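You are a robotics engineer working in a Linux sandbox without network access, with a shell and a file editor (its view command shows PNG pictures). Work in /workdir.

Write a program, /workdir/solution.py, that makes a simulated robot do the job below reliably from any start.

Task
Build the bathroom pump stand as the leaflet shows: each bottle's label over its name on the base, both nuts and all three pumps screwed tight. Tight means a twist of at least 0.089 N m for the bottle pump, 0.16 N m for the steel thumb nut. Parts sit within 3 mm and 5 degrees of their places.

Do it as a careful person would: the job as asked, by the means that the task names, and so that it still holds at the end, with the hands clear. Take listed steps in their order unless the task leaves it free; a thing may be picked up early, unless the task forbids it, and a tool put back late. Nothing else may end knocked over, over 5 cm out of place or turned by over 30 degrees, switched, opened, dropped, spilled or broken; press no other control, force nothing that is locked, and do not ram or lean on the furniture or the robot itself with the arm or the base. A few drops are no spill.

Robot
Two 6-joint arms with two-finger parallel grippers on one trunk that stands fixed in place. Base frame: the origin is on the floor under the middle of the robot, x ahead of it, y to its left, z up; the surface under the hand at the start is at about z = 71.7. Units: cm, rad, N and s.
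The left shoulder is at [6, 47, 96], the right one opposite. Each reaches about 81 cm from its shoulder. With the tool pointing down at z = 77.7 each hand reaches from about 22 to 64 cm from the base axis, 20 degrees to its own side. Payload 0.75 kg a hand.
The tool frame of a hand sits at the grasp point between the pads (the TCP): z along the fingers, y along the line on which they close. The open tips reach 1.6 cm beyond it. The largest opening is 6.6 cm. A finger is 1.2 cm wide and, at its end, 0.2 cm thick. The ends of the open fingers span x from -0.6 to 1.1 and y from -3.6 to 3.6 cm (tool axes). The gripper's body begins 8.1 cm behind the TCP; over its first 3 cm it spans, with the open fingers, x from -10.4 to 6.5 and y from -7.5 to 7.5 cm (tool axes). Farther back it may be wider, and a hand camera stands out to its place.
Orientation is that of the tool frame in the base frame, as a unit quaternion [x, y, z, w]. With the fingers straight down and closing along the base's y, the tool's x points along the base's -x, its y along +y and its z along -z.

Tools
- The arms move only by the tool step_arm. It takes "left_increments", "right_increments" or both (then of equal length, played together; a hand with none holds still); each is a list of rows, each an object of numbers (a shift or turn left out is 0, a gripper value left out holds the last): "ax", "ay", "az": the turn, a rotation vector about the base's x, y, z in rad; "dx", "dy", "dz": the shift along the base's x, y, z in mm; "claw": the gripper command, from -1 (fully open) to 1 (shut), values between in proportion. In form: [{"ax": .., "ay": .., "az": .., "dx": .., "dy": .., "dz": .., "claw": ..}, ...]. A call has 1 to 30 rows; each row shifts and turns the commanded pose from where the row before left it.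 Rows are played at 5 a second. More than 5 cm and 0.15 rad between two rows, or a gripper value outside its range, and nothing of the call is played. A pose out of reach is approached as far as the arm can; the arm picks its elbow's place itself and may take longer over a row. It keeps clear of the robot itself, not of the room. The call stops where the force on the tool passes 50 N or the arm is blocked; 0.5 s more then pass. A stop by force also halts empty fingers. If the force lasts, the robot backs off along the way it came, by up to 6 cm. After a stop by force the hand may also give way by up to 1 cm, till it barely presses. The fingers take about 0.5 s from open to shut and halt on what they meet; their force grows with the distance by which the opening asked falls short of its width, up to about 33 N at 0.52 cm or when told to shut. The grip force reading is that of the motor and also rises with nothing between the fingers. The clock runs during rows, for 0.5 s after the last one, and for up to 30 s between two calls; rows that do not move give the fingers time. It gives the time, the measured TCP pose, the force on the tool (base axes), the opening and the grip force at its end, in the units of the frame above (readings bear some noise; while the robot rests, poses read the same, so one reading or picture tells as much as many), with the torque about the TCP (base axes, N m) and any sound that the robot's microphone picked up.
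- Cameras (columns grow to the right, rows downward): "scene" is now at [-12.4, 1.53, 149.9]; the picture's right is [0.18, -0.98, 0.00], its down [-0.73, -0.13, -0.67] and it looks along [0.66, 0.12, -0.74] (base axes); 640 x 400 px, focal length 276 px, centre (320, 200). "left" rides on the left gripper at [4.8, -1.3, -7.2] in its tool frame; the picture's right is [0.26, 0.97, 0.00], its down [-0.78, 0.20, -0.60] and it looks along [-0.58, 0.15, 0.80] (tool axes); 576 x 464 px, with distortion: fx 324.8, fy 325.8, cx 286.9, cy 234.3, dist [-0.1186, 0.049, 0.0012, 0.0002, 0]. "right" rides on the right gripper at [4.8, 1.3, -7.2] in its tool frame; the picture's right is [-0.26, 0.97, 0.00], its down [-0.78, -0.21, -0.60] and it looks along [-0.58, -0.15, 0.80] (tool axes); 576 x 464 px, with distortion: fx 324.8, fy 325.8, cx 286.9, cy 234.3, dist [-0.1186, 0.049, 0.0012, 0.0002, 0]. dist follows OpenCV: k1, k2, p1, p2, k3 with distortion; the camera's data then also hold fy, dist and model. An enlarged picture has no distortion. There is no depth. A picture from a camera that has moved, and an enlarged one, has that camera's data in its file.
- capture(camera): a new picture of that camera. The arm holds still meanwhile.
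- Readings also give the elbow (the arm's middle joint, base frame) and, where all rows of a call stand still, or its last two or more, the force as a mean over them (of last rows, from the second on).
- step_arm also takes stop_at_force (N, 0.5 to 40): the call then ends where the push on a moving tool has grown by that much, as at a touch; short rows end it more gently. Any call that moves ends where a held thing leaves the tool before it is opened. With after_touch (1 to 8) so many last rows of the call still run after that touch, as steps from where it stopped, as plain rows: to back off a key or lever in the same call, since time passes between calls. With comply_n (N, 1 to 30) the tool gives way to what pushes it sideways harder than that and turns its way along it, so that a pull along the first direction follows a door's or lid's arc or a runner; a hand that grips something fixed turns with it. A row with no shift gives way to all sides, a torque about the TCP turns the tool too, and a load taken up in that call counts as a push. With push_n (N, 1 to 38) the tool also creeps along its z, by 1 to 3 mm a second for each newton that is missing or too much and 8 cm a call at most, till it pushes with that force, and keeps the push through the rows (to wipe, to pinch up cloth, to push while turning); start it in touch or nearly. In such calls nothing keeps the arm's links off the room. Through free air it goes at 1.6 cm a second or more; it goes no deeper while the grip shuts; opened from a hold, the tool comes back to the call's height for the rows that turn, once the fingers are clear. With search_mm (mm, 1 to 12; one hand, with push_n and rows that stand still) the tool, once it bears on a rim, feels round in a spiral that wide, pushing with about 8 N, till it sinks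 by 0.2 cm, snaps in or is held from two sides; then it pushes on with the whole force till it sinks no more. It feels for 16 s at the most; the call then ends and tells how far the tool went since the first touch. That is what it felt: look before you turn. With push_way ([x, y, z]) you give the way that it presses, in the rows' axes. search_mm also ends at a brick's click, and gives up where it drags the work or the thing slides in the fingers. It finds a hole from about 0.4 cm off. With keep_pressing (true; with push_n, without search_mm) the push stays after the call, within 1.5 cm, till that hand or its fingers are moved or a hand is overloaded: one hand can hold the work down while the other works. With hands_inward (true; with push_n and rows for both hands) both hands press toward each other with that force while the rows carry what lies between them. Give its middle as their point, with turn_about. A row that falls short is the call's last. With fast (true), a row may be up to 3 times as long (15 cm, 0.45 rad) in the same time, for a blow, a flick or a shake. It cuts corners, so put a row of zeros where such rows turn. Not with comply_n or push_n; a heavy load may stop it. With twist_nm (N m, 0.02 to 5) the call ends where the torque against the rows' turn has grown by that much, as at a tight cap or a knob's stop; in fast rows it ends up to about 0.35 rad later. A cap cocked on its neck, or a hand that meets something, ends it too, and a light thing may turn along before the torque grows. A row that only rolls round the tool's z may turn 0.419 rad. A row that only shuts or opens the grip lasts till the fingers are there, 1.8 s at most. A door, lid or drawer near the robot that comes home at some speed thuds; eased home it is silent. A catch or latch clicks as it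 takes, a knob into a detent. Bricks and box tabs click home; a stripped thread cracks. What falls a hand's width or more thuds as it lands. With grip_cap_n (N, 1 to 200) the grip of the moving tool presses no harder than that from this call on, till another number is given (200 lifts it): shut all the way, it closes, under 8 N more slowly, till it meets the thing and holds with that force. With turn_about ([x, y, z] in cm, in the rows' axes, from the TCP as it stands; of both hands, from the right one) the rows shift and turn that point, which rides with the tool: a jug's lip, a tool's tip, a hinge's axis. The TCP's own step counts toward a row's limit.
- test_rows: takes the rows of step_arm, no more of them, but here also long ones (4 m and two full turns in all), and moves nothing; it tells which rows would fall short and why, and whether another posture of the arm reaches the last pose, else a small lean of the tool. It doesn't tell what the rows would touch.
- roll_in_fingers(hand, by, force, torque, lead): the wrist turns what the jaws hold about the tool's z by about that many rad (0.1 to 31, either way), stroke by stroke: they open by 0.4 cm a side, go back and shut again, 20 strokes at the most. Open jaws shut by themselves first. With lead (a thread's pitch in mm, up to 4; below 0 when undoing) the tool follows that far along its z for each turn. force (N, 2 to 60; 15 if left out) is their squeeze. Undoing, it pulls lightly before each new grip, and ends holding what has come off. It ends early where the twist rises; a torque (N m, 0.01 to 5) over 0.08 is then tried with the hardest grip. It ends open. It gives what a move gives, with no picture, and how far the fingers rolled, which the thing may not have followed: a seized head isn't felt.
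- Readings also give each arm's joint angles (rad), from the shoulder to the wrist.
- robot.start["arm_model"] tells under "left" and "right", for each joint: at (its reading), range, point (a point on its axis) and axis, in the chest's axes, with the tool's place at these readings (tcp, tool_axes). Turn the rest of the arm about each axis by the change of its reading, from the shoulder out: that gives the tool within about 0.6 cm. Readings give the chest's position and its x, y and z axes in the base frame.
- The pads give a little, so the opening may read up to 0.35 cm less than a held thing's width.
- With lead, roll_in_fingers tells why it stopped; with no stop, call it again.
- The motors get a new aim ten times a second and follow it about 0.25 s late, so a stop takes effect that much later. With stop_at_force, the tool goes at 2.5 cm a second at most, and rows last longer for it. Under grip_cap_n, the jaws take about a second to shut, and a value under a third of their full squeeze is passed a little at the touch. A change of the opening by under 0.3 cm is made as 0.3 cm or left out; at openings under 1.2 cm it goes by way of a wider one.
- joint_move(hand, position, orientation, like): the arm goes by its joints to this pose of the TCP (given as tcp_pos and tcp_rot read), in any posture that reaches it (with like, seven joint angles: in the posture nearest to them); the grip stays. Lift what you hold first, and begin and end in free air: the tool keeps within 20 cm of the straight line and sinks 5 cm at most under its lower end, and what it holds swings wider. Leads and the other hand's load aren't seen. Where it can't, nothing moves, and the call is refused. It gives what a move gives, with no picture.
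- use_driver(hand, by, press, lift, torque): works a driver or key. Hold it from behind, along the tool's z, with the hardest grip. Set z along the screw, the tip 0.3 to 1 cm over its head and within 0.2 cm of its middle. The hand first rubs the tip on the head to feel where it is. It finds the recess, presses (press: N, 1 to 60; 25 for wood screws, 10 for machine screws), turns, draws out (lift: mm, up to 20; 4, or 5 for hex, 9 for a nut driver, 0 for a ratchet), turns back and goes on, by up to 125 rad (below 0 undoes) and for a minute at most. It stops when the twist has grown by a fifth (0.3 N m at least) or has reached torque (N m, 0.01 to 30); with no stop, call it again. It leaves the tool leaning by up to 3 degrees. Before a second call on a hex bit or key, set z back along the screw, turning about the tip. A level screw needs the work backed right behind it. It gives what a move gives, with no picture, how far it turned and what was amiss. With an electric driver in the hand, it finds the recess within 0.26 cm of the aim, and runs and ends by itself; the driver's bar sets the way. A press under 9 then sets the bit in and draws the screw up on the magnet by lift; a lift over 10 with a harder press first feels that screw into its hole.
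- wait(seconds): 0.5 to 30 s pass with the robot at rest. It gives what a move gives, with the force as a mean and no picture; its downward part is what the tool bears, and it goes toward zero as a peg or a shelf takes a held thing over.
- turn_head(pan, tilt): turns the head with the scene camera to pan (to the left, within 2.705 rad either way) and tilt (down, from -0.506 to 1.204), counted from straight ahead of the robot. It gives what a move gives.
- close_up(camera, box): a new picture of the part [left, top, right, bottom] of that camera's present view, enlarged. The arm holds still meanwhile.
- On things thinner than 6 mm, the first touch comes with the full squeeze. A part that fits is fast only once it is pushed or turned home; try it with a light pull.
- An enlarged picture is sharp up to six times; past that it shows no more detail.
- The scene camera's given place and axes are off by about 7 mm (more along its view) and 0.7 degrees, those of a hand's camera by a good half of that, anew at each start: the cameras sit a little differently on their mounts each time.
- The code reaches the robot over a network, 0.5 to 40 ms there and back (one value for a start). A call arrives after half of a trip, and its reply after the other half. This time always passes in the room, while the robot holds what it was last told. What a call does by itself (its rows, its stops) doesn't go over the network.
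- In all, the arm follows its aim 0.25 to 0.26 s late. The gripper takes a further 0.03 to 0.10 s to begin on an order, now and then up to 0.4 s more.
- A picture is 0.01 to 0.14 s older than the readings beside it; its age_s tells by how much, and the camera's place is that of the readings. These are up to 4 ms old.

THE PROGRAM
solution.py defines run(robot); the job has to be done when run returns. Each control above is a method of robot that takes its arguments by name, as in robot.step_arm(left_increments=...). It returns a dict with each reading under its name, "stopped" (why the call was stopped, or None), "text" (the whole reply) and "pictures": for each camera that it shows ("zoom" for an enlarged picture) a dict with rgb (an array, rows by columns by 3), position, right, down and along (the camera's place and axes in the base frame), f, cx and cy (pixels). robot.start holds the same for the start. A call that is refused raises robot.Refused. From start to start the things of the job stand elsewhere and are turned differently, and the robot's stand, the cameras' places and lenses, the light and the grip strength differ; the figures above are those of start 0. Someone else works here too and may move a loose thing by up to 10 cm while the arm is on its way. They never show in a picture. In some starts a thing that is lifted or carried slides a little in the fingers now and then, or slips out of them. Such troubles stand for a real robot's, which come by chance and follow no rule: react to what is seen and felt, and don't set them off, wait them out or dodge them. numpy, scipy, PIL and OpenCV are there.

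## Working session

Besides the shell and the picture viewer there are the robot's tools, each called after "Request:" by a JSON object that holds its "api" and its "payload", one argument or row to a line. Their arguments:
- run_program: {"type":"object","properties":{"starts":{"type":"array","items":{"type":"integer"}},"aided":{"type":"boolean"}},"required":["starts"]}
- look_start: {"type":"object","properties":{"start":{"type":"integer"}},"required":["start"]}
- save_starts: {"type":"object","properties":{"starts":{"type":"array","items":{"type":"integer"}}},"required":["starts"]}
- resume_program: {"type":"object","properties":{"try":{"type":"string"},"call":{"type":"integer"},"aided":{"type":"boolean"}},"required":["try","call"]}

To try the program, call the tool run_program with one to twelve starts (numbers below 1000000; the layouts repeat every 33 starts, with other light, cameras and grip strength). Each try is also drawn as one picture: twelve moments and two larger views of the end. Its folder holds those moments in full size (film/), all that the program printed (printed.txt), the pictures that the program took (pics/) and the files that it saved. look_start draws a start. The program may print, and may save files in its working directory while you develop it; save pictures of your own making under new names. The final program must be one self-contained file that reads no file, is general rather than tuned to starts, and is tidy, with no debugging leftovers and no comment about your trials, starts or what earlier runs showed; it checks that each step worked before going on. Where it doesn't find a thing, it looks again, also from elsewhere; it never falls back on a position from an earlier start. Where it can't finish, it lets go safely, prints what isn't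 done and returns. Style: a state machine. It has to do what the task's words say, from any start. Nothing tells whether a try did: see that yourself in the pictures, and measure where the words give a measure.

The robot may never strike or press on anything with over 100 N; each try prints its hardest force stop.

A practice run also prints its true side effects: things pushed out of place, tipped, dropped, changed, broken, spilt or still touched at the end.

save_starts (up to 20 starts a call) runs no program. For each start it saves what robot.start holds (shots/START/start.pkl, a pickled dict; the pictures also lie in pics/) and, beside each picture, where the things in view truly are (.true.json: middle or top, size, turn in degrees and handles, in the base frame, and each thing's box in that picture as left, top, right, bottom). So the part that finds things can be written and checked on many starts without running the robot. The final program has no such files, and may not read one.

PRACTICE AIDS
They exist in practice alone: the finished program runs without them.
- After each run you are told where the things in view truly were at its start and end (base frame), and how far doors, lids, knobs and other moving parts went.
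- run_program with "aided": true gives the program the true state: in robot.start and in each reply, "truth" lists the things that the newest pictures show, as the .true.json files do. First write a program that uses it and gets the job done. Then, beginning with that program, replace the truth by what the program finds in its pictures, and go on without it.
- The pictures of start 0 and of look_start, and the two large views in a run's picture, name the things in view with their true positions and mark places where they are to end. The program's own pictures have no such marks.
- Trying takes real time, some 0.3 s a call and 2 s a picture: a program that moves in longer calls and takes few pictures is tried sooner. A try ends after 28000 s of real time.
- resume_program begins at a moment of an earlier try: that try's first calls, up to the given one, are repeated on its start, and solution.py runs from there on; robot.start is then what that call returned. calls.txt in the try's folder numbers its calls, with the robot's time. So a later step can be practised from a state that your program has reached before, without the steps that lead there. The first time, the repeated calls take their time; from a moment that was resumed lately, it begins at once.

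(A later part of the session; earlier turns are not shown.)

```bash
cd /workdir && sh tools/bak.sh g; cat src/b_parts.py src/f_world.py
```

```text
# ---------------------------------------------------------------------------------------------
# The things' forms. Each stands on z = 0; the base's front, a label and a spout face -y.
# ---------------------------------------------------------------------------------------------

POCKET_PITCH, POCKET_FLOOR, POCKET_RIM = 6.25, 0.62, 2.65
POST_X, POST_TOP, STUD_TOP = 11.6, 12.0, 13.8
BOTTLE_HALF, BOTTLE_SHOULDER, BOTTLE_TOP, NECK_RADIUS = 2.3, 11.2, 13.4, 1.16
PLATE_THICKNESS, REST_HEIGHT = 0.5, 1.58
NUT_RADIUS, NUT_TOP = 1.2, 1.4
TUBE_END, COLLAR_RADIUS, COLLAR_TOP, PUMP_TOP, SPOUT_Z, SPOUT_END = -9.8, 1.5, 1.6, 4.4, 4.0, 2.93


def base_shape():
    shape = Shape()
    shape.box((-12.8, -3.35, 0), (12.8, 3.35, POCKET_FLOOR))
    shape.frame(0, 0, POCKET_FLOOR, 12.79, 3.3, 30, 14, 1)
    for x in (-POST_X, POST_X):
        shape.cylinder(x, 0, POCKET_FLOOR, POST_TOP, 0.59, 8)
        shape.cylinder(x, 0, POST_TOP, STUD_TOP, 0.22, 6)
        shape.rod((x, 0, 1.6), (x, 0, POST_TOP), 0.59, 16)
        shape.rod((x, 0, POST_TOP), (x, 0, 13.6), 0.285, 4)
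        shape.ring(x, 0, POST_TOP, 0.59, 24, 1)
        shape.ring(x, 0, STUD_TOP, 0.2, 12, 1)
    for x in (-POCKET_PITCH, 0, POCKET_PITCH):
        shape.frame(x, 0, POCKET_RIM, 2.715, 2.715, 8, 8, 1)
        shape.frame(x, 0, POCKET_RIM, 2.51, 2.51, 6, 6, -1)
        shape.frame(x, 0, POCKET_FLOOR, 2.39, 2.39, 4, 4, 1)
        for s in (-2.54, 2.54):
            shape.box((x + s - 0.15, -2.69, POCKET_FLOOR), (x + s + 0.15, 2.69, POCKET_RIM - 0.1))
            shape.box((x - 2.69, s - 0.15, POCKET_FLOOR), (x + 2.69, s + 0.15, POCKET_RIM - 0.1))
    return shape


def bottle_shape(creases=False, label=False):
    """The bottle; its rounded creases are too soft for a fit, but help a first search."""
    shape, r = Shape(), 0.36
    c, brim = BOTTLE_HALF - r, BOTTLE_SHOULDER - r
    corners = [(-c, -c), (c, -c), (c, c), (-c, c)]
    shape.pieces.append(np.vstack([disc_corners(x, y, z, r, 8) for x, y in corners for z in (0, brim + 0.1)]
                                  + [disc_corners(0, 0, 11.62, 1.1, 4)]))
    shape.cylinder(0, 0, BOTTLE_SHOULDER, BOTTLE_TOP, NECK_RADIUS)
    for corner, following in zip(corners, corners[1:] + corners[:1]):
        shape.rod((*corner, 0.5), (*corner, brim), r, 14)
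        shape.line((*corner, brim), (*following, brim), (0, 0, 0), 14, radius=r)
    shape.frame(0, 0, 0.1, BOTTLE_HALF - 0.03, BOTTLE_HALF - 0.03, 6, 6)
    shape.rod((0, 0, 11.66), (0, 0, BOTTLE_TOP), NECK_RADIUS, 5)
    shape.ring(0, 0, BOTTLE_TOP, NECK_RADIUS, 24, 1)
    shape.ring(0, 0, BOTTLE_TOP, 0.88, 24, -1)
    if label:
        for s in (-1, 1):
            shape.line((1.95 * s, -BOTTLE_HALF, 3.3), (1.95 * s, -BOTTLE_HALF, 8.5), (s, 0, 0), 10)
            shape.line((-1.95, -BOTTLE_HALF, 5.9 + 2.58 * s), (1.95, -BOTTLE_HALF, 5.9 + 2.58 * s), (0, 0, s), 8)
    if creases:
        shape.frame(0, 0, BOTTLE_SHOULDER, 2.2, 2.2, 12, 12)
        for x, y in itertools.product((-2.2, 2.2), repeat=2):
            shape.line((x, y, 0.5), (x, y, brim), (x, y, 0), 12)
    return shape


def plate_shape():
    shape = Shape()
    webs = (-14.1, -POCKET_PITCH, 0, POCKET_PITCH, 14.1)
    for s in (-1, 1):
        shape.box((-12.8, s * 1.2, 0), (12.8, s * 2.4, PLATE_THICKNESS))
        for a, b in zip(webs, webs[1:]):
            section = ((a + 1.35, -0.1), (b - 1.35, -0.1), (max(a + 0.6, -12.8), 1.3), (min(b - 0.6, 12.8), 1.3))
            shape.pieces.append(np.array([(x, s * y, z) for x, y in section for z in (0, PLATE_THICKNESS)]))
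    shape.frame(0, 0, PLATE_THICKNESS, 12.8, 2.4, 30, 8)
    shape.frame(0, 0, 0, 12.8, 2.4, 30, 8)
    for x in (-POCKET_PITCH, 0, POCKET_PITCH):
        shape.ring(x, 0, PLATE_THICKNESS, 1.28, 24)
    for x in (-POST_X, POST_X):
        shape.ring(x, 0, PLATE_THICKNESS, 0.38, 12)
    return shape


def nut_shape():
    shape = Shape(0.4)
    shape.cylinder(0, 0, 0.4, NUT_TOP, NUT_RADIUS, 24)
    shape.cylinder(0, 0, 0, 0.4, 0.7)
    shape.ring(0, 0, NUT_TOP, NUT_RADIUS, 32)
    shape.ring(0, 0, NUT_TOP, 0.34, 16)
    shape.ring(0, 0, 0.4, NUT_RADIUS, 24)
    return shape


def pump_shape(sketch=False, spout=False, tube_tone=0):
    """The pump, with the lower rim of its collar at z = 0; its sketch serves for a first fit."""
    shape = Shape(0.4)
    for low, high, radius, count, tone in ((TUBE_END, -2.6, 0.22, 20, tube_tone), (-2.2, 0, 0.56, 5, tube_tone),
                                           (0, COLLAR_TOP, COLLAR_RADIUS, 5, -1), (COLLAR_TOP, 3.3, 0.44, 3, -1),
                                           (3.3, PUMP_TOP, 1.03, 3, -1)):
        shape.cylinder(0, 0, low, high, radius, 16 if radius > 1 else 8)
        shape.rod((0, 0, low), (0, 0, high), radius, count, tone)
    for z, radius, count in ((0, COLLAR_RADIUS, 12), (COLLAR_TOP - 0.03, COLLAR_RADIUS - 0.03, 12), (3.3, 1.03, 8),
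                             (PUMP_TOP - 0.15, 1.03, 8)):
        shape.ring(0, 0, z, radius, count if sketch else 2 * count)
    shape.dark = np.vstack([disc_corners(0, 0, z, radius, 4) for z, radius in ((0.5, 0.9), (1.1, 0.9), (3.9, 0.5))])
    shape.pale = np.outer((-1, -1.5, -2, -3, -4, -5, -6, -7, -8, -9), UP)
    if not sketch:
        shape.ring(0, 0, TUBE_END, 0.22, 6)
        shape.ring(0, 0, PUMP_TOP, 0.9, 16)
    if spout:
        ends = [disc_corners(0, 0, z, 0.4, 8) for z in (0, SPOUT_END)]
        shape.pieces.append(put(shift(z=SPOUT_Z) @ turn_x(PI / 2), np.vstack(ends)))
        shape.rod((0, -SPOUT_END, SPOUT_Z), (0, -1.1, SPOUT_Z), 0.4, 8, -1)
    return shape


def holder_shape():
    shape = Shape(0.8)
    shape.box((-11.25, -4.47, 0), (11.25, 4.47, 0.6))
    shape.box((-11.25, -2.5, 9.85), (11.25, 2.5, 10.7))
    for z, half_y in ((0, 4.47), (0.6, 4.47), (9.85, 2.5), (10.7, 2.5)):
        shape.frame(0, 0, z, 11.25, half_y, 20, 6)
    for s in (-1, 1):
        shape.box((s * 10.65 - 0.6, -2.5, 0.6), (s * 10.65 + 0.6, 2.5, 9.85))
        for x, y in itertools.product((10.05, 11.25), (-2.5, 2.5)):
            shape.line((s * x, y, 0.6), (s * x, y, 9.85), (0, y, 0), 8)
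    for x in (-6.55, 0, 6.55):
        shape.ring(x, 0, 10.7, 0.73, 12)
    return shape


def rest_shape():
    shape = Shape(0.8)
    shape.box((-9.6, -1.0, 0), (9.6, 1.0, 0.6))
    for x in (-9.6, 8.2):
        shape.box((x, -3.2, 0), (x + 1.4, 3.2, REST_HEIGHT))
    return shape


def leaflet_shape():
    shape = Shape(1.5)
    section = ((-9.75, 0), (-9.75, 0.6), (5.6, 26.6), (9.7, 26.6), (9.7, 0))
    shape.pieces.append(np.array([(x, y, z) for x in (-21, 21) for y, z in section]))
    shape.line((-21, -9.75, 0.6), (21, -9.75, 0.6), (0, -1, 0), 30, 1)
    for x in (-21, 21):
        shape.line((x, -9.75, 0.6), (x, -4.3, 9.8), (x, 0, 0), 15, 1)
    return shape


BASE, BOTTLE, PLATE, NUT = base_shape(), bottle_shape(), plate_shape(), nut_shape()
PUMP, PUMP_BODY, LABELLED_BOTTLE = pump_shape(spout=True), pump_shape(), bottle_shape(label=True)
HOLDER, REST, LEAFLET = holder_shape(), rest_shape(), leaflet_shape()

PAD_X = 0.35
# A finger's sections: z, x from and to, and how far its inner and outer face lie beyond the opening.
FINGER = ((1.6, -0.15, 0.87, 0.0, 0.28), (-3.0, -1.8, 1.8, 0.3, 2.2), (-4.2, -2.8, 2.8, 0.3, 2.7),
          (-8.1, -2.8, 2.8, 0.3, 3.2))


@functools.lru_cache(None)
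def fingers_solid(opening):
    pieces = []
    for s in (-1, 1):
        sections = [box_corners((x0, s * (opening / 2 + y0), z), (x1, s * (opening / 2 + y1), z))[::2]
                    for z, x0, x1, y0, y1 in FINGER]
        pieces += [np.vstack(pair) for pair in zip(sections, sections[1:])]
    return Solid.around(pieces, 0.5)


PALM = Solid.around([box_corners((-3.2, -7.5, -11.5), (3.2, 7.5, -8.1)),
                     box_corners((-10.4, -2.4, -14.5), (0, 2.4, -8.1)),
                     box_corners((3.0, -3.2, -11.0), (6.5, 3.2, -5.6)),
                     box_corners((-3.5, -3.5, -23.0), (3.5, 3.5, -11.5))], 1.0)
FOREARM_SOLID = Solid.around([box_corners((-3.5, -3.5, -3), (3.5, 3.5, 32))], 1.5)
# The deck that carries the arms, and their feet; z counts from the shoulders' height.
DECK = Solid.around([box_corners((-25, -64, -36), (17.2, 64, -12.5))]
                    + [np.vstack([disc_corners(6, y, z, 7.5) for z in (-12.5, 4)]) for y in (-47, 47)], 2.0)


# ---------------------------------------------------------------------------------------------
# What is known about the things on the table
# ---------------------------------------------------------------------------------------------

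ZONE = ((19, -64), (82, 70))
SEAT, NUT_SEAT, NUT_TRAVEL, PUMP_SEAT, PUMP_TRAVEL = 0.8, POST_TOP + PLATE_THICKNESS, 0.62, 12.85, 0.8
FINISHED_STAND = Solid.around([box_corners((-12.8, -3.35, 0), (12.8, 3.35, POCKET_FLOOR)),
                               box_corners((-12.8, -2.6, 0), (12.8, 2.6, 14)),
                               box_corners((-7.8, -3, 14), (7.8, 1.5, PUMP_SEAT + PUMP_TOP))], 1.0)
UPRIGHT, LOOSE = (0.6, 0.6, 0.2, 0.01, 0.01, 0.1), (0.6, 0.6, 0.6, 0.15, 0.15, 0.15)


def pump_lying(height, lean=0.0):
    return shift(z=height) @ turn_y(PI / 2 + lean) @ shift(z=-0.8) @ turn_z(PI)


def is_perched(slot):
    """Tells whether a pump at this pose on the base hangs on the rim of its bottle's neck."""
    return slot[2, 2] > 0.95 and slot[2, 3] + 3 * norm(slot[:2, 2]) > PUMP_SEAT + PUMP_TRAVEL + 0.6


class Kind:
    """A sort of thing: how it looks and how it may rest on the table.

    rests holds groups of resting poses, the likeliest first, in which its patterns are sought. A fit
    counts from the given quality on, and the thing is looked at from the given distance.
    """

    def __init__(self, name, shape, quality, distance, *rests, sketch=None, patterns=None):
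        self.name, self.shape, self.sketch, self.patterns = name, shape, sketch or shape, patterns or [shape]
        self.quality, self.distance, self.rests = quality, distance, rests

    def spread(self, where):
        """How far a pose found by the search may be off."""
        return LOOSE if self.name == "pump" or (self.name == "bottle" and where[2, 2] < 0.99) else UPRIGHT


EYE = np.eye(4)
KINDS = {kind.name: kind for kind in (
    Kind("leaflet", LEAFLET, 0.68, 45, turned(turn_z(-2.7), 2.3, 0.025)),
    Kind("holder", HOLDER, 0.62, 40,
         turned(EYE, PI, 0.06) + turned(shift(z=11.25) @ turn_y(PI / 2) @ shift(z=-5.35), 2 * PI, 0.1),
         turned(shift(z=4.47) @ turn_x(1.76), 2 * PI, 0.06) + turned(shift(z=10.7) @ turn_x(PI), PI, 0.06)),
    Kind("base", BASE, 0.6, 36, turned(EYE, PI, 0.045)),
    Kind("plate", PLATE, 0.7, 34, turned(shift(z=REST_HEIGHT), PI, 0.045), turned(EYE, PI, 0.045)),
    Kind("bottle", BOTTLE, 0.62, 28, turned(EYE, PI / 2, 0.17),
         [rest for height, lean in ((2.3, 0), (3.8, 0.3), (3.8, -0.2))
          for rest in turned(shift(z=height) @ turn_y(PI / 2 + lean) @ shift(z=-6), 2 * PI, 0.09)],
         patterns=[bottle_shape(creases=True)]),
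    Kind("nut", NUT, 0.74, 21, [EYE], [shift(z=0.6)]),
    Kind("pump", PUMP, 0.58, 27, [rest for height in (1.42, 2.05) for rest in turned(pump_lying(height), 2 * PI, 0.05)],
         [rest for height, lean in ((2.8, 0), (1.5, 0.15), (1.9, -0.15), (2.9, 0.17), (2.6, -0.2))
          for rest in turned(pump_lying(height, lean), 2 * PI, 0.06)],
         sketch=pump_shape(sketch=True), patterns=[pump_shape(sketch=True, tube_tone=tone) for tone in (1, -1)]))}

# How a part may sit, from its slot, if it has got stuck on its way in.
ASKEW = {"bottle": [shift(z=rise) @ turn @ turn_x(lean) @ turn.T for turn in turned(EYE, 2 * PI, PI / 8)
                    for rise, lean in ((0.1, 0.06), (0.2, 0.11), (1.5, 0.1), (1.3, 0.2))] + [shift(z=1.6)],
         "plate": [shift(z=rise) @ turn_y(lean) for rise, lean in ((1.7, 0), (2.2, 0), (0.9, 0.075), (0.9, -0.075))]}


class Thing:
    """A thing on the table. Its pose is None while it is lost; slot is its pose on the base."""

    def __init__(self, kind, name=None):
        self.kind, self.name = KINDS[kind], name or kind
        self.last_pose, self.unexplored, self.warmth, self.moves = None, 1.0, 0.0, 0
        self.twisted, self.caught = 0.0, False
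        self.lose()

    def lose(self):
        self.pose, self.solid = None, None
        self.doubt()

    def doubt(self):
        """Keeps no more of what is known about the thing than roughly where it is."""
        self.slot, self.examined, self.tight = None, False, False
        self.front_known = self.kind.name != "bottle"

    def set_pose(self, where):
        self.pose, self.last_pose, self.solid = where, where, self.kind.shape.solid.at(where)

    @property
    def shape(self):
        return LABELLED_BOTTLE if self.kind.name == "bottle" and self.front_known else self.kind.shape

    @property
    def done(self):
        return self.slot is not None and (self.tight or self.kind.name in ("bottle", "plate"))


class World:
    def __init__(self, shoulder_height):
        self.table, self.deck, self.rest = 72.0, DECK.at(shift(z=shoulder_height)), None
        self.leaflet, self.holder, self.base, self.plate = (Thing(n) for n in ("leaflet", "holder", "base", "plate"))
        self.bottles = [Thing("bottle", name + " bottle") for name in ("body wash", "conditioner", "shampoo")]
        self.nuts, self.pumps = [Thing("nut") for _ in range(2)], [Thing("pump") for _ in range(3)]
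        self.steps = [self.bottles, [self.plate], self.nuts, self.pumps]
        self.parts = sum(self.steps, [])
        self.things = [self.leaflet, self.holder, self.base] + self.parts
        self.pockets, self.holder_home = [POCKET_PITCH, 0, -POCKET_PITCH], None
        xs, ys = (np.arange(low + 2, high, 2.0) for low, high in zip(*ZONE))
        self.grid, self.grid_shape = np.array(list(itertools.product(xs, ys, [0.0]))), (len(xs), len(ys))
        self.unseen, self.bare = np.ones(len(self.grid)), np.zeros(len(self.grid), bool)

    def shrunk(self, marks):
        """Marks on the grid as a table, without those at the rim of a marked area."""
        return cv2.erode(marks.reshape(self.grid_shape).astype(np.uint8), np.ones((3, 3)))

    def solids(self, *left_out):
        left_out += tuple(self.riders()) if self.holder in left_out else ()
        things = [t.solid for t in self.things if t.solid and t not in left_out]
        return things + [self.deck] + ([self.rest] if self.rest else [])

    @property
    def mounted(self):
        return [t for t in self.parts if t.slot is not None]

    @property
    def loose(self):
        return [t for t in self.parts if t.slot is None and t.solid]

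    @property
    def holder_away(self):
        if self.holder_home is None or self.holder.pose is None:
            return self.holder_home is not None
        return norm(difference(self.holder.pose, self.holder_home) * (1, 1, 1, 10, 10, 10)) > 2.5

    def riders(self):
        """The small parts that lie in the holder and go where it goes."""
        small = [t for t in self.nuts + self.pumps if t.solid and self.holder.solid]
        return [t for t in small
                if (np.abs(put(inv(self.holder.pose) @ t.pose, (0, 0, 0.8)) - 5 * UP) < (10.5, 4.6, 4.2)).all()]

    def body(self, thing):
        """The solid that moves with a thing, in its own frame."""
        if thing is not self.holder:
            return thing.kind.shape.solid
        pieces = [put(inv(thing.pose) @ t.pose, piece) for t in self.riders() for piece in t.kind.shape.pieces]
        return Solid.around(HOLDER.pieces + pieces, HOLDER.step)

    def move(self, thing, where):
        """Moves a thing together with what is on it."""
        for rider in self.riders() if thing is self.holder else []:
            rider.set_pose(where @ inv(thing.pose) @ rider.pose)
        for part in self.mounted if thing is self.base else []:
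            part.set_pose(where @ part.slot)
        thing.set_pose(where)

    def mount(self, thing, slot):
        thing.slot, thing.examined = slot, True
        thing.set_pose(self.base.pose @ slot)

    @contextlib.contextmanager
    def supposing(self, moved=(), gone=(), finished=False):
        """Within this, some things are moved or gone, and the stand may be as good as finished."""
        saved = [dict(vars(t)) for t in self.things]
        for thing, where in moved:
            self.move(thing, where)
        for thing in gone:
            thing.solid = None
        if finished:
            self.base.solid = FINISHED_STAND.at(self.base.pose)
        try:
            yield
        finally:
            for thing, state in zip(self.things, saved):
                vars(thing).update(state)

    def stand(self):
        """The shape of the base with the bottles and the plate that are on it, and those things."""
        members = [t for t in self.mounted if t.kind.name in ("bottle", "plate")]
        return Shape.joined([(BASE, EYE)] + [(t.kind.shape, t.slot) for t in members]), members + [self.base]

    def slots(self, thing):
        """The poses, in the base's frame, in which this thing may be let go, with a cost for each."""
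        if thing is self.holder:
            return [inv(self.base.pose) @ (thing.pose if self.holder_home is None else self.holder_home)], [0]
        if thing in self.bottles:
            return [shift(self.pockets[self.bottles.index(thing)], 0, SEAT)], [0]
        if thing is self.plate:
            return [shift(z=POST_TOP) @ turn_z(yaw) for yaw in (0, PI)], [0, 0]
        if thing in self.nuts:
            places, z = (-POST_X, POST_X), NUT_SEAT + NUT_TRAVEL
        else:
            places, z = self.pockets, PUMP_SEAT + PUMP_TRAVEL
        taken = [t.slot[0, 3] for t in self.mounted if t.kind is thing.kind and t is not thing]
        slots = [shift(x, 0, z) @ turn for x in places if all(abs(x - other) > 1 for other in taken)
                 for turn in turned(EYE, 2 * PI, PI / 12)]
        return slots, [0.08 * abs(slot[0, 3]) + 0.3 * (slot[0, 0] < 0.99) for slot in slots]

    def slot_at(self, thing, where):
        """The slot in which a thing seen at this pose sits, or None."""
        local, lean = inv(self.base.last_pose) @ where, 0.05 if thing in self.bottles else 0.09
        for slot in self.slots(thing)[0]:
            if thing in self.pumps and is_perched(local) and norm(local[:2, 3] - slot[:2, 3]) < 1:
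                return local
            if thing in self.nuts + self.pumps:
                height = np.clip(local[2, 3], NUT_SEAT if thing in self.nuts else PUMP_SEAT, slot[2, 3])
                slot = shift(slot[0, 3], 0, height) @ turn_z(heading(local[:3, 0]))
            if (np.abs(difference(local, slot)) < (0.3, 0.3, 0.35, lean, lean, 0.08)).all():
                return slot
        return None

    def on_stand(self, where):
        """Tells whether a thing at this pose stands in the base or sits on it."""
        x, y, z = put(inv(self.base.last_pose), where[:3, 3])
        return abs(x) < POST_X + 1 and abs(y) < 1 and z > 0.3 and where[2, 2] > 0.95

    def spots(self, thing, origin):
        """The poses on bare table in which a thing that lay at origin may be put down, with a cost for each."""
        def same_side_up(lying, step):
            return max((lying @ turn for turn in turned(EYE, 2 * PI, step)), key=lambda m: m[2, :3] @ origin[2, :3])

        rests = [same_side_up(pump_lying(COLLAR_RADIUS) @ shift(z=2), PI / 12) if thing in self.pumps else EYE]
        if thing in self.bottles and origin[2, 2] < 0.7:
            rests.append(same_side_up(shift(z=BOTTLE_HALF) @ turn_y(PI / 2) @ shift(z=-7), PI / 2))
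        if thing is self.holder:
            rests = [pose((0, 0, origin[2, 3] - HOLDER.solid.at(origin).low[2]), origin[:3, :3])]
        turns = [turn for rest in rests for turn in turned(rest, 2 * PI, PI / 2 if thing in self.nuts else PI / 6)]
        body, others = self.body(thing), self.solids(thing)
        outlines = [body.at(turn).points[::len(body.points) // 50] for turn in turns]
        vacated = thing.solid.distance(self.grid + UP * (self.table + 0.3)) < 2.5
        bare = self.shrunk(self.bare | vacated)
        poses, costs = [], []
        for x, y in itertools.product(np.arange(25, 62, 4), np.arange(-60, 58, 4)):
            for turn, outline in zip(turns, outlines):
                points = outline + (x, y, self.table)
                cells = np.round((points - self.grid[0])[:, :2] / 2).astype(int)
                if (cells >= 0).all() and (cells < bare.shape).all() and bare[tuple(cells.T)].all():
                    low, high = points.min(0) - 6, points.max(0) + 6
                    gap = min([6] + [o.distance(points).min() for o in others if (high > o.low).all() and (low < o.high).all()])
                    if gap > 2:
                        poses.append(shift(x, y, self.table) @ turn)
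                        costs.append(0.3 * (6 - gap) + 0.015 * norm(poses[-1][:3, 3] - self.base.pose[:3, 3]))
        return poses, costs
```

```bash
cd /workdir && cat src/i_job.py
```

```text
# ---------------------------------------------------------------------------------------------
# The job, as a state machine
# ---------------------------------------------------------------------------------------------

State = enum.Enum("State", "START CALIBRATE REVIEW CHOOSE EXPLORE EXAMINE GRASP CARRY SEAT SET_DOWN RELEASE "
                           "GRIP LIFT TURN RECOVER PUT_BACK INSPECT GIVE_UP FINISH END")

# A narrow place on a part's way into the stand: the z of the part's end that has to enter it, and
# the heights over the slot at which the part is aimed, to which it is led, and below which it is in.
Gate = collections.namedtuple("Gate", "end above into within")
GATES = {"bottle": [Gate(0, 2.3, 0.5, 1.05), Gate(0, 1.0, -0.3, 0.45)],
         "plate": [Gate(0, 2.75, 1.5, 2.0), Gate(0, 2.0, 0.8, 1.3), Gate(0, 1.0, -0.3, 0.45)],
         "nut": [Gate(0, 1.2, -0.1, 0.5)],
         "pump": [Gate(TUBE_END, 10.9, 9.3, 9.85), Gate(TUBE_END, 9.2, 7.6, 8.2), Gate(-2.2, 3.3, 1.7, 2.3),
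                  Gate(0, 1.2, -0.3, 0.45)]}
LEEWAYS = {"bottle": np.array([0.02, 0.02, 0.2, 0.03, 0.03, 0.012]),
           "plate": np.array([0.02, 0.02, 0.2, 0.02, 0.02, 0.004]),
           "nut": np.array([0.02, 0.02, 0.15, 0.03, 0.03, 0.04]),
           "pump": np.array([0.03, 0.03, 0.2, 0.015, 0.015, 0.02]),
           "holder": np.array([0.1, 0.1, 0.15, 0.012, 0.012, 0.03])}

# A thread: the z of its seat, its pitch, the turn that it takes at least, the twist that counts as
# tight and the one that is aimed at; the height, width, force and directions of the grip.
Thread = collections.namedtuple("Thread", "seat pitch run tight aim height width force closings")
THREADS = {"nut": Thread(NUT_SEAT, 0.1, 34.0, 0.16, 0.26, 2.05, 2 * NUT_RADIUS, 200, np.arange(24) * PI / 12),
           "pump": Thread(PUMP_SEAT, 0.4, 10.5, 0.089, 0.18, 2.35, 2 * COLLAR_RADIUS, 21, (-PI / 2, PI / 2))}
# A pump is tight after two full turns and this much more.
SPOUT_LEAD = 0.03


def anywhere(_):
    return True


def first(results):
    return next(filter(None, results), None)


class Job:
    """Each state is a method that does one step, checks it, and gives the next state."""

    def __init__(self, robot):
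        self.rig = Rig(robot)
        self.world = World(self.rig.arms[0].shoulder[2])
        self.planner = Planner(self.rig.arms, self.world)
        self.driver = Driver(self.rig, self.planner)
        self.eyes = Eyes(self.rig, self.world, self.driver)
        self.thing = self.pick = self.place = self.aside = None
        self.span, self.offset = (0, 0), EYE
        self.tries = collections.Counter()
        self.calibrated = self.given_up = False

    def run(self, state=State.START):
        while state is not State.END:
            self.tries[state] += 1
            try:
                state = getattr(self, state.name.lower())()
            except (Mishap, self.rig.robot.Refused) as trouble:
                print(f"{state.name.lower()}: {trouble}")
                state = State.RECOVER

    def start(self):
        """Takes the arms out of the scene camera's sight."""
        for arm in self.rig.arms:
            self.driver.park(arm)
        self.eyes.turn_head(0.95 if self.tries[State.START] % 2 else 1.05)
        return State.CALIBRATE if self.tries[State.START] < 5 else State.GIVE_UP

    def calibrate(self):
        world = self.world
        large = [world.leaflet, world.holder, world.base, world.plate] + world.bottles
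        for thing in large:
            thing.lose()
        self.eyes.find(self.eyes.survey(), large)
        for _ in range(4):
            if world.base.pose is None:
                self.eyes.explore(world.base)
        self.calibrated = world.base.pose is not None and self.eyes.calibrate()
        return State.REVIEW if self.calibrated else State.START

    def review(self):
        self.eyes.review()
        return State.CHOOSE

    def choose(self):
        """Picks what to do next, keeping to the leaflet's order."""
        world = self.world
        step = next(([t for t in step if not t.done] for step in world.steps if not all(t.done for t in step)), [])
        if self.given_up or not step:
            step = [world.holder] if world.holder_away else []
        if not step:
            return State.FINISH if self.given_up else State.INSPECT
        lost = [t for t in [world.base] + step + [world.holder] + world.parts if t.pose is None]
        curious = lost and self.tries[State.EXPLORE] < 8
        if world.base in lost or curious and lost[0] not in world.nuts + world.pumps:
            return self._seek(lost[0])
        if self.tries[State.CHOOSE] > 250:
            return State.GIVE_UP
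        self.thing = next((t for t in step if t.slot is not None), None)
        if self.thing:
            return State.GRIP
        strangers = [t for t in world.loose + [world.holder] if t.solid and not t.examined]
        if strangers and not self.given_up:
            hands = [arm.tool[:3, 3] for arm in self.rig.arms]
            self.thing = min(strangers, key=lambda t: norm(hands - t.pose[:3, 3], axis=1).min())
            return State.EXAMINE
        if curious:
            return self._seek(lost[self.tries[State.EXPLORE] % len(lost)])
        if step[0] in world.bottles:
            state = self._sort_bottles(step) or self._make_room()
            if state:
                return state
        known = sorted((t for t in step if t.solid), key=lambda t: norm(t.pose[:3, 3] - world.base.pose[:3, 3]))
        for bold in (False, True):
            state = first(self._fetch(thing, bold=bold) for thing in known) or self._clear_for(known, bold)
            if state:
                return state
        return self._seek(lost[0]) if len(known) < len(step) else State.GIVE_UP

    def _seek(self, thing):
        self.thing = thing
        return State.EXPLORE if self.tries[State.EXPLORE] < 45 else State.GIVE_UP

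    def _sort_bottles(self, bottles):
        """Tells the loose bottles apart by their colours, once all are found."""
        for bottle in bottles:
            if bottle.pose is None:
                return self._seek(bottle)
        for bottle, found in zip(bottles, sorted((dict(vars(b)) for b in bottles), key=lambda b: b["warmth"])):
            vars(bottle).update(found, name=bottle.name)
        return None

    def _make_room(self):
        """Takes away the small parts that the growing stand would put out of reach."""
        world = self.world
        for thing in world.nuts + world.pumps:
            if thing.solid and thing.solid.gap(world.base.solid, 14) < 14 and not self._stays_in_reach(thing, thing.pose):
                state = self._fetch(thing, functools.partial(self._stays_in_reach, thing)) or self._clear_for([thing])
                if state:
                    return state
        return None

    def _stays_in_reach(self, thing, where):
        others = [t for t in self.world.loose + [self.world.holder] if t is not thing]
        with self.world.supposing([(thing, where)], others, finished=thing in self.world.nuts + self.world.pumps):
            return self.planner.can_take(thing)

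    def _fetch(self, thing, aside=None, bold=False):
        """Plans to bring a thing to its slot, or to a place that aside accepts; gives the state to go on with."""
        if thing.moves > 7:
            return None
        if not thing.front_known:
            aside = aside or (lambda where: where[2, 2] > 0.9)
        route = self.planner.route(thing, aside=aside, bold=bold)
        if route:
            self.thing, self.aside, (self.pick, self.place) = thing, aside, route
        return route and State.GRASP

    def _clear_for(self, things, bold=False, depth=2):
        """Plans to move something that keeps the hands from one of these things."""
        def frees(thing, blocker, others, where):
            with self.world.supposing([(blocker, where)], others):
                free = self.planner.can_take(thing)
            return free and self._stays_in_reach(blocker, where)

        stuck = []
        for thing in things:
            blockers = self.planner.blockers(thing)
            for blocker in blockers:
                others = [t for t in blockers if t is not blocker]
                state = self._fetch(blocker, functools.partial(frees, thing, blocker, others), bold)
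                if state:
                    return state
            stuck += [t for t in blockers if t not in stuck + things]
        return self._clear_for(stuck, bold, depth - 1) if stuck and depth else None

    def explore(self):
        """Seeks a lost thing: by turns with the arms out of the scene camera's sight, and with a hand."""
        if self.tries[State.EXPLORE] % 9 == 0:
            self.eyes.refuted.clear()
            return State.RECOVER
        self.eyes.explore(self.thing)
        return State.CHOOSE

    def examine(self):
        thing, world = self.thing, self.world
        self.eyes.examine(thing)
        if thing.pose is None:
            raise Mishap(f"the {thing.kind.name} isn't where it was thought")
        slot = world.slot_at(thing, thing.pose) if thing in world.parts else None
        if slot is not None:
            world.mount(thing, slot)
        return State.CHOOSE

    def grasp(self):
        thing, (arm, grasp, _, _, opening, empty_way, loaded_way, _) = self.thing, self.pick
        self.driver.get_clear(arm)
        arm.set_opening(opening)
        self.driver.travel(arm, arm.solve(pose(empty_way[-1]) @ thing.pose @ grasp.tool))
        if not self.eyes.adjust(thing, [self.eyes.hand(arm, thing.solid.points)], (0.25, 0.25, 0.06, 0.015, 0.015, 0.03)):
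            thing.doubt()
            raise Mishap(f"the {thing.name} isn't where it was")
        if thing is self.world.holder and self.world.holder_home is None:
            self.world.holder_home = thing.pose
        thing.moves += 1
        for other in [t for t in self.world.loose if t.solid.gap(thing.solid, 1.5) < 1.5]:
            other.examined = False
        self.driver.reach(arm, thing.pose @ grasp.tool, empty_way)
        self._take_hold()
        self.driver.pass_through(arm, arm.tool, loaded_way)
        return State.CARRY

    def _take_hold(self):
        thing, arm, grasp = self.thing, self.pick.arm, self.pick.grasp
        held = grasp._replace(tool=inv(thing.pose) @ arm.tool)
        arm.set_opening(0, grip_cap_n=200)
        if not -0.45 < arm.opening - grasp.width < 0.25 or arm.opening < 0.08:
            arm.set_opening(self.pick.opening)
            raise Mishap(f"the fingers didn't close on the {thing.name}")
        arm.load = Load(thing, held, self.world.body(thing), thing.pose)

    def _replan(self, arm):
        """Looks at the load, and plans its place anew if it sits otherwise than planned; tells if it did."""
        self.eyes.see_load(arm)
        if self.place and norm(difference(arm.load.grasp.tool, self.place.grasp.tool) * (1, 1, 1, 5, 5, 5)) < 0.6:
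            return False
        route = (self.planner.route(self.thing, arm, self.aside, bold=True)
                 or self.planner.route(self.thing, arm, anywhere, bold=True))
        if not route:
            raise Mishap(f"there is no place for the {self.thing.name}")
        self.place = route[1]
        return True

    def carry(self):
        arm = self.pick.arm
        self._replan(arm)
        where, way = self.place.where, self.place.loaded_way
        for grasp in (arm.load.grasp, self.place.grasp):
            q = arm.solve(pose(way[-1]) @ where @ grasp.tool)
            if q is not None:
                break
        self.driver.travel(arm, q)
        if self._replan(arm):
            return State.CARRY
        return State.SET_DOWN if self.place.slot is None or self.thing is self.world.holder else State.SEAT

    def set_down(self):
        arm, where, leeway = self.place.arm, self.place.where, LEEWAYS["holder"]
        held = inv(arm.load.grasp.tool)
        self.driver.pass_through(arm, where @ inv(held), self.place.loaded_way[:1])
        arm.steer(held, shift(z=0.5) @ where, leeway, 0.4, 3)
        if arm.press(held, shift(z=-0.1) @ where, leeway)[2, 3] > where[2, 3] + 0.6:
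            raise Mishap(f"the {self.thing.name} doesn't reach the table")
        return State.RELEASE

    def seat(self):
        """Leads the part through one narrow place after another; where it hangs, lifts it and aims anew."""
        arm, gates, misses, aimed = self.place.arm, GATES[self.thing.kind.name], 0, False
        self.offset = EYE
        self.eyes.see_stand(arm, self.place.where)
        self.driver.pass_through(arm, self._slot() @ arm.load.grasp.tool, self.place.loaded_way[:1])
        while self._height() > gates[-1].within:
            gate = next(gate for gate in gates if self._height() > gate.within)
            if not aimed:
                self._aim(gate)
            aimed = self._lower(gate.end, gate.into) < gate.within or (misses % 3 == 2 and self._feel_in() < gate.within)
            if not aimed:
                misses += 1
                self._lower(gate.end, gate.above + 0.6)
                arm.take_stock()
                if misses > 11:
                    raise Mishap(f"the {self.thing.name} doesn't go in")
                self.offset = pose(put(turn_z(2.4 * misses), (0.12 * (misses > 2), 0, 0)))
        if self._height() > 0.2 and self.thing not in self.world.pumps:
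            self._lower(0, gates[-1].into)
        return State.RELEASE

    def _slot(self):
        return self.world.base.pose @ self.offset @ self.place.slot

    def _height(self):
        """How high the part in the hand is over its slot."""
        arm = self.place.arm
        return (arm.tool @ inv(arm.load.grasp.tool))[2, 3] - self._slot()[2, 3]

    def _aim(self, gate):
        arm, aim = self.place.arm, shift(z=gate.end + gate.above)
        self.eyes.see_load(arm)
        self.eyes.see_stand(arm, self._slot() @ aim)
        arm.steer(inv(arm.load.grasp.tool) @ shift(z=gate.end), self._slot() @ aim, LEEWAYS[self.thing.kind.name], 0.08, 5)

    def _lower(self, end, height):
        arm, leeway = self.place.arm, LEEWAYS[self.thing.kind.name]
        arm.press(inv(arm.load.grasp.tool) @ shift(z=end), self._slot() @ shift(z=end + height), leeway)
        return self._height()

    def _feel_in(self):
        """Lets the hand feel round for the opening under a light push."""
        arm = self.place.arm
        self.rig.call("step_arm", **{arm.side + "_increments": [{"dx": 0.0}] * 2}, push_n=5, search_mm=3,
                      push_way=[0, 0, -1])
        arm.forget_command(-UP)
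        return self._height()

    def release(self):
        """Lets go, draws back, and sees whether the thing stays where it was put."""
        thing, world, arm = self.thing, self.world, self.place.arm
        mounts = self.place.slot is not None and thing is not world.holder
        world.move(thing, world.base.pose @ self.place.slot if mounts else self.place.where)
        if mounts and thing in world.pumps:
            thing.set_pose(pose(thing.pose[:3, 3], levelled(arm.tool @ inv(arm.load.grasp.tool))[:3, :3]))
        for other in [thing] + (world.riders() if thing is world.holder else []):
            other.doubt()
        arm.load, thing.twisted = None, 0.0
        arm.relax()
        arm.set_opening(self.place.opening)
        self.driver.pass_through(arm, arm.tool, self.place.empty_way)
        if not (mounts and self._still_mounted(arm)):
            return State.EXAMINE
        return State.REVIEW if thing.done else State.GRIP

    def _still_mounted(self, arm):
        """Looks at the part on the stand and notes how it sits; tells whether it is in its place."""
        seen = self.eyes.see_mounted(arm, self.thing)
        slot = None if seen is None else self.world.slot_at(self.thing, seen)
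        if slot is None:
            self.thing.doubt()
            return False
        self.world.mount(self.thing, slot)
        self.thing.set_pose(pose(seen[:3, 3], self.thing.pose[:3, :3]))
        return True

    def _turns_to_front(self):
        """The turns that would aim the spout of a pump that has to be set on anew; else nothing."""
        thing = self.thing
        turn = wrap(heading(thing.slot[:3, 0]) - SPOUT_LEAD)
        lifts = self.tries[State.LIFT, thing]
        amiss = abs(turn) > (0.05 if lifts < 3 else 0.09) and lifts < 5 and not (thing.twisted or thing.caught)
        return [turn, turn - 2 * PI * np.sign(turn)] if thing in self.world.pumps and (amiss or is_perched(thing.slot)) else []

    def grip(self):
        """Brings the open fingers down round a nut or a pump's collar."""
        thing, turns = self.thing, self._turns_to_front()
        found = self.planner.stroke(thing, THREADS[thing.kind.name], turns or [2 * PI], 1.6 if turns else 0)
        self.tries[thing] += 1
        if not found or self.tries[thing] > 40:
            thing.caught = True
            return State.GRIP if turns and self.tries[thing] < 40 else State.GIVE_UP
        self.place, self.span = found
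        arm, grasp, way = self.place.arm, self.place.grasp, self.place.empty_way
        self.driver.get_clear(arm)
        if abs(arm.opening - self.place.opening) > 0.3:
            arm.set_opening(self.place.opening)
        self.driver.travel(arm, arm.solve(pose(way[-1]) @ thing.pose @ grasp.tool))
        if not self._still_mounted(arm):
            raise Mishap(f"the {thing.name} isn't on its thread")
        if norm(difference(self.place.slot, thing.slot)[3:]) > 0.2 or bool(turns) != bool(self._turns_to_front()):
            return State.GRIP
        if not turns and (arm.idle_torque is None or not thing.twisted):
            arm.feel_idling()
        self.place = self.place._replace(where=pose(thing.pose[:3, 3], self.place.where[:3, :3]))
        self.driver.reach(arm, self.place.where @ grasp.tool, way)
        return State.LIFT if turns else State.TURN

    def lift(self):
        """Lifts a pump's collar off its neck and turns it so that the spout will end at the front."""
        thing, world, arm, turns = self.thing, self.world, self.place.arm, np.array(self._turns_to_front())
        angles = np.clip(turns, *self.span)
        angle = angles[(np.abs(turns - angles) + 0.1 * np.abs(turns)).argmin()]
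        x = min(world.pockets, key=lambda pocket: abs(pocket - thing.slot[0, 3]))
        slot = shift(x, 0, PUMP_SEAT + PUMP_TRAVEL) @ turn_z(heading(thing.slot[:3, 0]))
        self.tries[State.LIFT, thing] += 1
        self.pick = self.place = self.place._replace(slot=slot)
        self._take_hold()
        thing.doubt()
        self.offset, stand, thing.caught = EYE, self.eyes.stand_seen, True
        height = self._lower(0, 1.7)
        self.eyes.see_stand(arm, self._slot())
        if height < 0.9 or norm(difference(self.eyes.stand_seen, stand)) > 0.4:
            self._lower(0, 0)
            return State.RELEASE
        thing.caught = False
        arm.take_stock()
        arm.twist(inv(arm.load.grasp.tool), angle)
        self.place = self.place._replace(slot=slot @ turn_z(-angle), where=self._slot() @ turn_z(-angle))
        return State.SEAT

    def turn(self):
        """One stroke: grips, turns clockwise as far as the wrist goes or till it is tight, and lets go."""
        thing, thread, arm = self.thing, THREADS[self.thing.kind.name], self.place.arm
        held, leeway, forth = inv(self.place.grasp.tool), LEEWAYS["nut"], self.span[1]
        arm.set_opening(0, grip_cap_n=200 if thing.twisted > 1.6 * thread.run else thread.force)
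        if abs(arm.opening - thread.width) > 0.35:
            thing.doubt()
            raise Mishap(f"the fingers didn't close on the {thing.name}")
        depth = (0.2 if thing.twisted < thread.run / 2 else 0.05) + thread.pitch * forth / (2 * PI)
        arm.press(held, shift(z=-depth) @ arm.tool @ held, leeway)
        angle, stopped = self._screw(held, forth)
        sunk = min(thing.slot[2, 3] - thread.seat, thread.pitch * angle / (2 * PI))
        self.world.mount(thing, shift(z=-sunk) @ thing.slot @ turn_z(-angle))
        arm.relax()
        arm.set_opening(self.place.opening)
        if thing in self.world.nuts and not stopped and thing.twisted < 1.4 * thread.run:
            arm.twist(held, -angle)
            arm.take_stock()
            self.place = self.place._replace(where=shift(z=-sunk) @ self.place.where)
            arm.steer(held @ shift(z=1), self.place.where @ shift(z=1), leeway, 0.1, 3)
            return State.TURN
        self.driver.withdraw(arm)
        if not self._still_mounted(arm):
            raise Mishap(f"the {thing.name} has left its thread")
        thing.tight = thing.tight and thing.slot[2, 3] - thread.seat < (0.45 if thing.twisted > thread.run else 0.3)
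        if thing.twisted > 3 * thread.run and not thing.tight:
            return State.GIVE_UP
        return State.REVIEW if thing.tight else State.GRIP

    def _screw(self, held, room):
        """Turns in ever smaller steps as the seat comes near; gives the turn, and whether the part has stopped."""
        thing, thread, arm = self.thing, THREADS[self.thing.kind.name], self.place.arm
        twists, angle = [0.0] * 6, 0.0
        while room - angle > 0.05:
            step = min(room - angle, 0.07 if twists[-1] > 0.08 else np.clip(thread.run - thing.twisted, 0.2, 1.2))
            twists.append(arm.twist(held, step) - arm.idle_torque)
            angle, thing.twisted = angle + step, thing.twisted + step
            reached = min(twists[-2:]) > thread.aim or twists[-1] > thread.aim + 0.06
            if reached or min(twists[-6:]) > 0.1 or arm.opening < thread.width - 0.35:
                thing.tight = reached or np.mean(sorted(twists)[-3:]) > thread.tight + 0.05
                return angle, True
        return angle, False

    def recover(self):
        """After a mishap: tries again with what is held, or puts it down; takes empty hands out of the way."""
        for arm in self.rig.arms:
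            if arm.holds and self.thing in self.world.pumps and self._is_in_bottle(arm):
                return State.RELEASE
            if arm.holds:
                self.tries[self.thing, self.thing.moves] += 1
                tries = self.tries[self.thing, self.thing.moves]
                if tries < 3:
                    self.driver.get_clear(arm)
                    self.world.move(self.thing, arm.tool @ inv(arm.load.grasp.tool))
                    self.eyes.review()
                    self.place, self.aside = None, self.aside or (anywhere if tries > 1 else None)
                    if self.world.base.solid and (tries == 1 or self.thing is not self.world.plate):
                        return State.CARRY
                if tries < 6:
                    return State.PUT_BACK
            if arm.load:
                arm.load = None
                self.thing.lose()
            if arm.opening < FULL_OPENING - 0.3 and self.rig.reply[arm.side + "_grip_force"] > 5:
                arm.set_opening(arm.opening + 1.2)
        if self.tries[State.RECOVER] > 60:
            return State.FINISH
        for arm in self.rig.arms:
            self.driver.park(arm)
        return State.REVIEW if self.calibrated else State.START

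    def _is_in_bottle(self, arm):
        aimed = self.place and self.place.slot is not None and self.world.base.solid
        return aimed and self.world.on_stand(arm.tool @ inv(arm.load.grasp.tool)) and self._height() < 2.3

    def put_back(self):
        """Takes the hand back to where it gripped, and as far down as its load allows."""
        arm, way = self.pick.arm, self.pick.loaded_way
        where = self.pick.where @ self.pick.grasp.tool @ inv(arm.load.grasp.tool)
        sag = arm.load.body.at(self.pick.where).low[2] - arm.load.body.at(where).low[2]
        self.place = self.pick._replace(where=shift(z=max(sag, 0)) @ where, slot=None)
        tool = self.place.where @ arm.load.grasp.tool
        self.driver.travel(arm, arm.solve(pose(way[-1]) @ tool))
        self.driver.pass_through(arm, tool, [way[0], 0.1 * UP])
        return State.RELEASE

    def inspect(self):
        """With the hands clear, sees whether every part is still in its place."""
        for arm in self.rig.arms:
            self.driver.park(arm)
        self.eyes.review()
        for thing in self.eyes.misplaced() if self.world.base.solid else []:
            self.tries[State.INSPECT, thing] += 1
            if self.tries[State.INSPECT, thing] < 2:
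                thing.doubt()
        finished = all(t.done for t in self.world.parts) and not self.world.holder_away
        return State.FINISH if finished else State.CHOOSE

    def give_up(self):
        if self.given_up or not self.calibrated:
            return State.FINISH
        self.given_up = True
        return State.CHOOSE

    def finish(self):
        for arm in self.rig.arms:
            with contextlib.suppress(Mishap, self.rig.robot.Refused):
                self.driver.park(arm)
        undone = [f"the {t.name} isn't {'in place' if t.slot is None else 'tight'}" for t in self.world.parts if not t.done]
        if self.world.holder_away:
            undone.append("the holder isn't back in its place")
        print("Not done: " + "; ".join(undone) if undone else "The pump stand is built.")
        return State.END


def run(robot):
    Job(robot).run()
```

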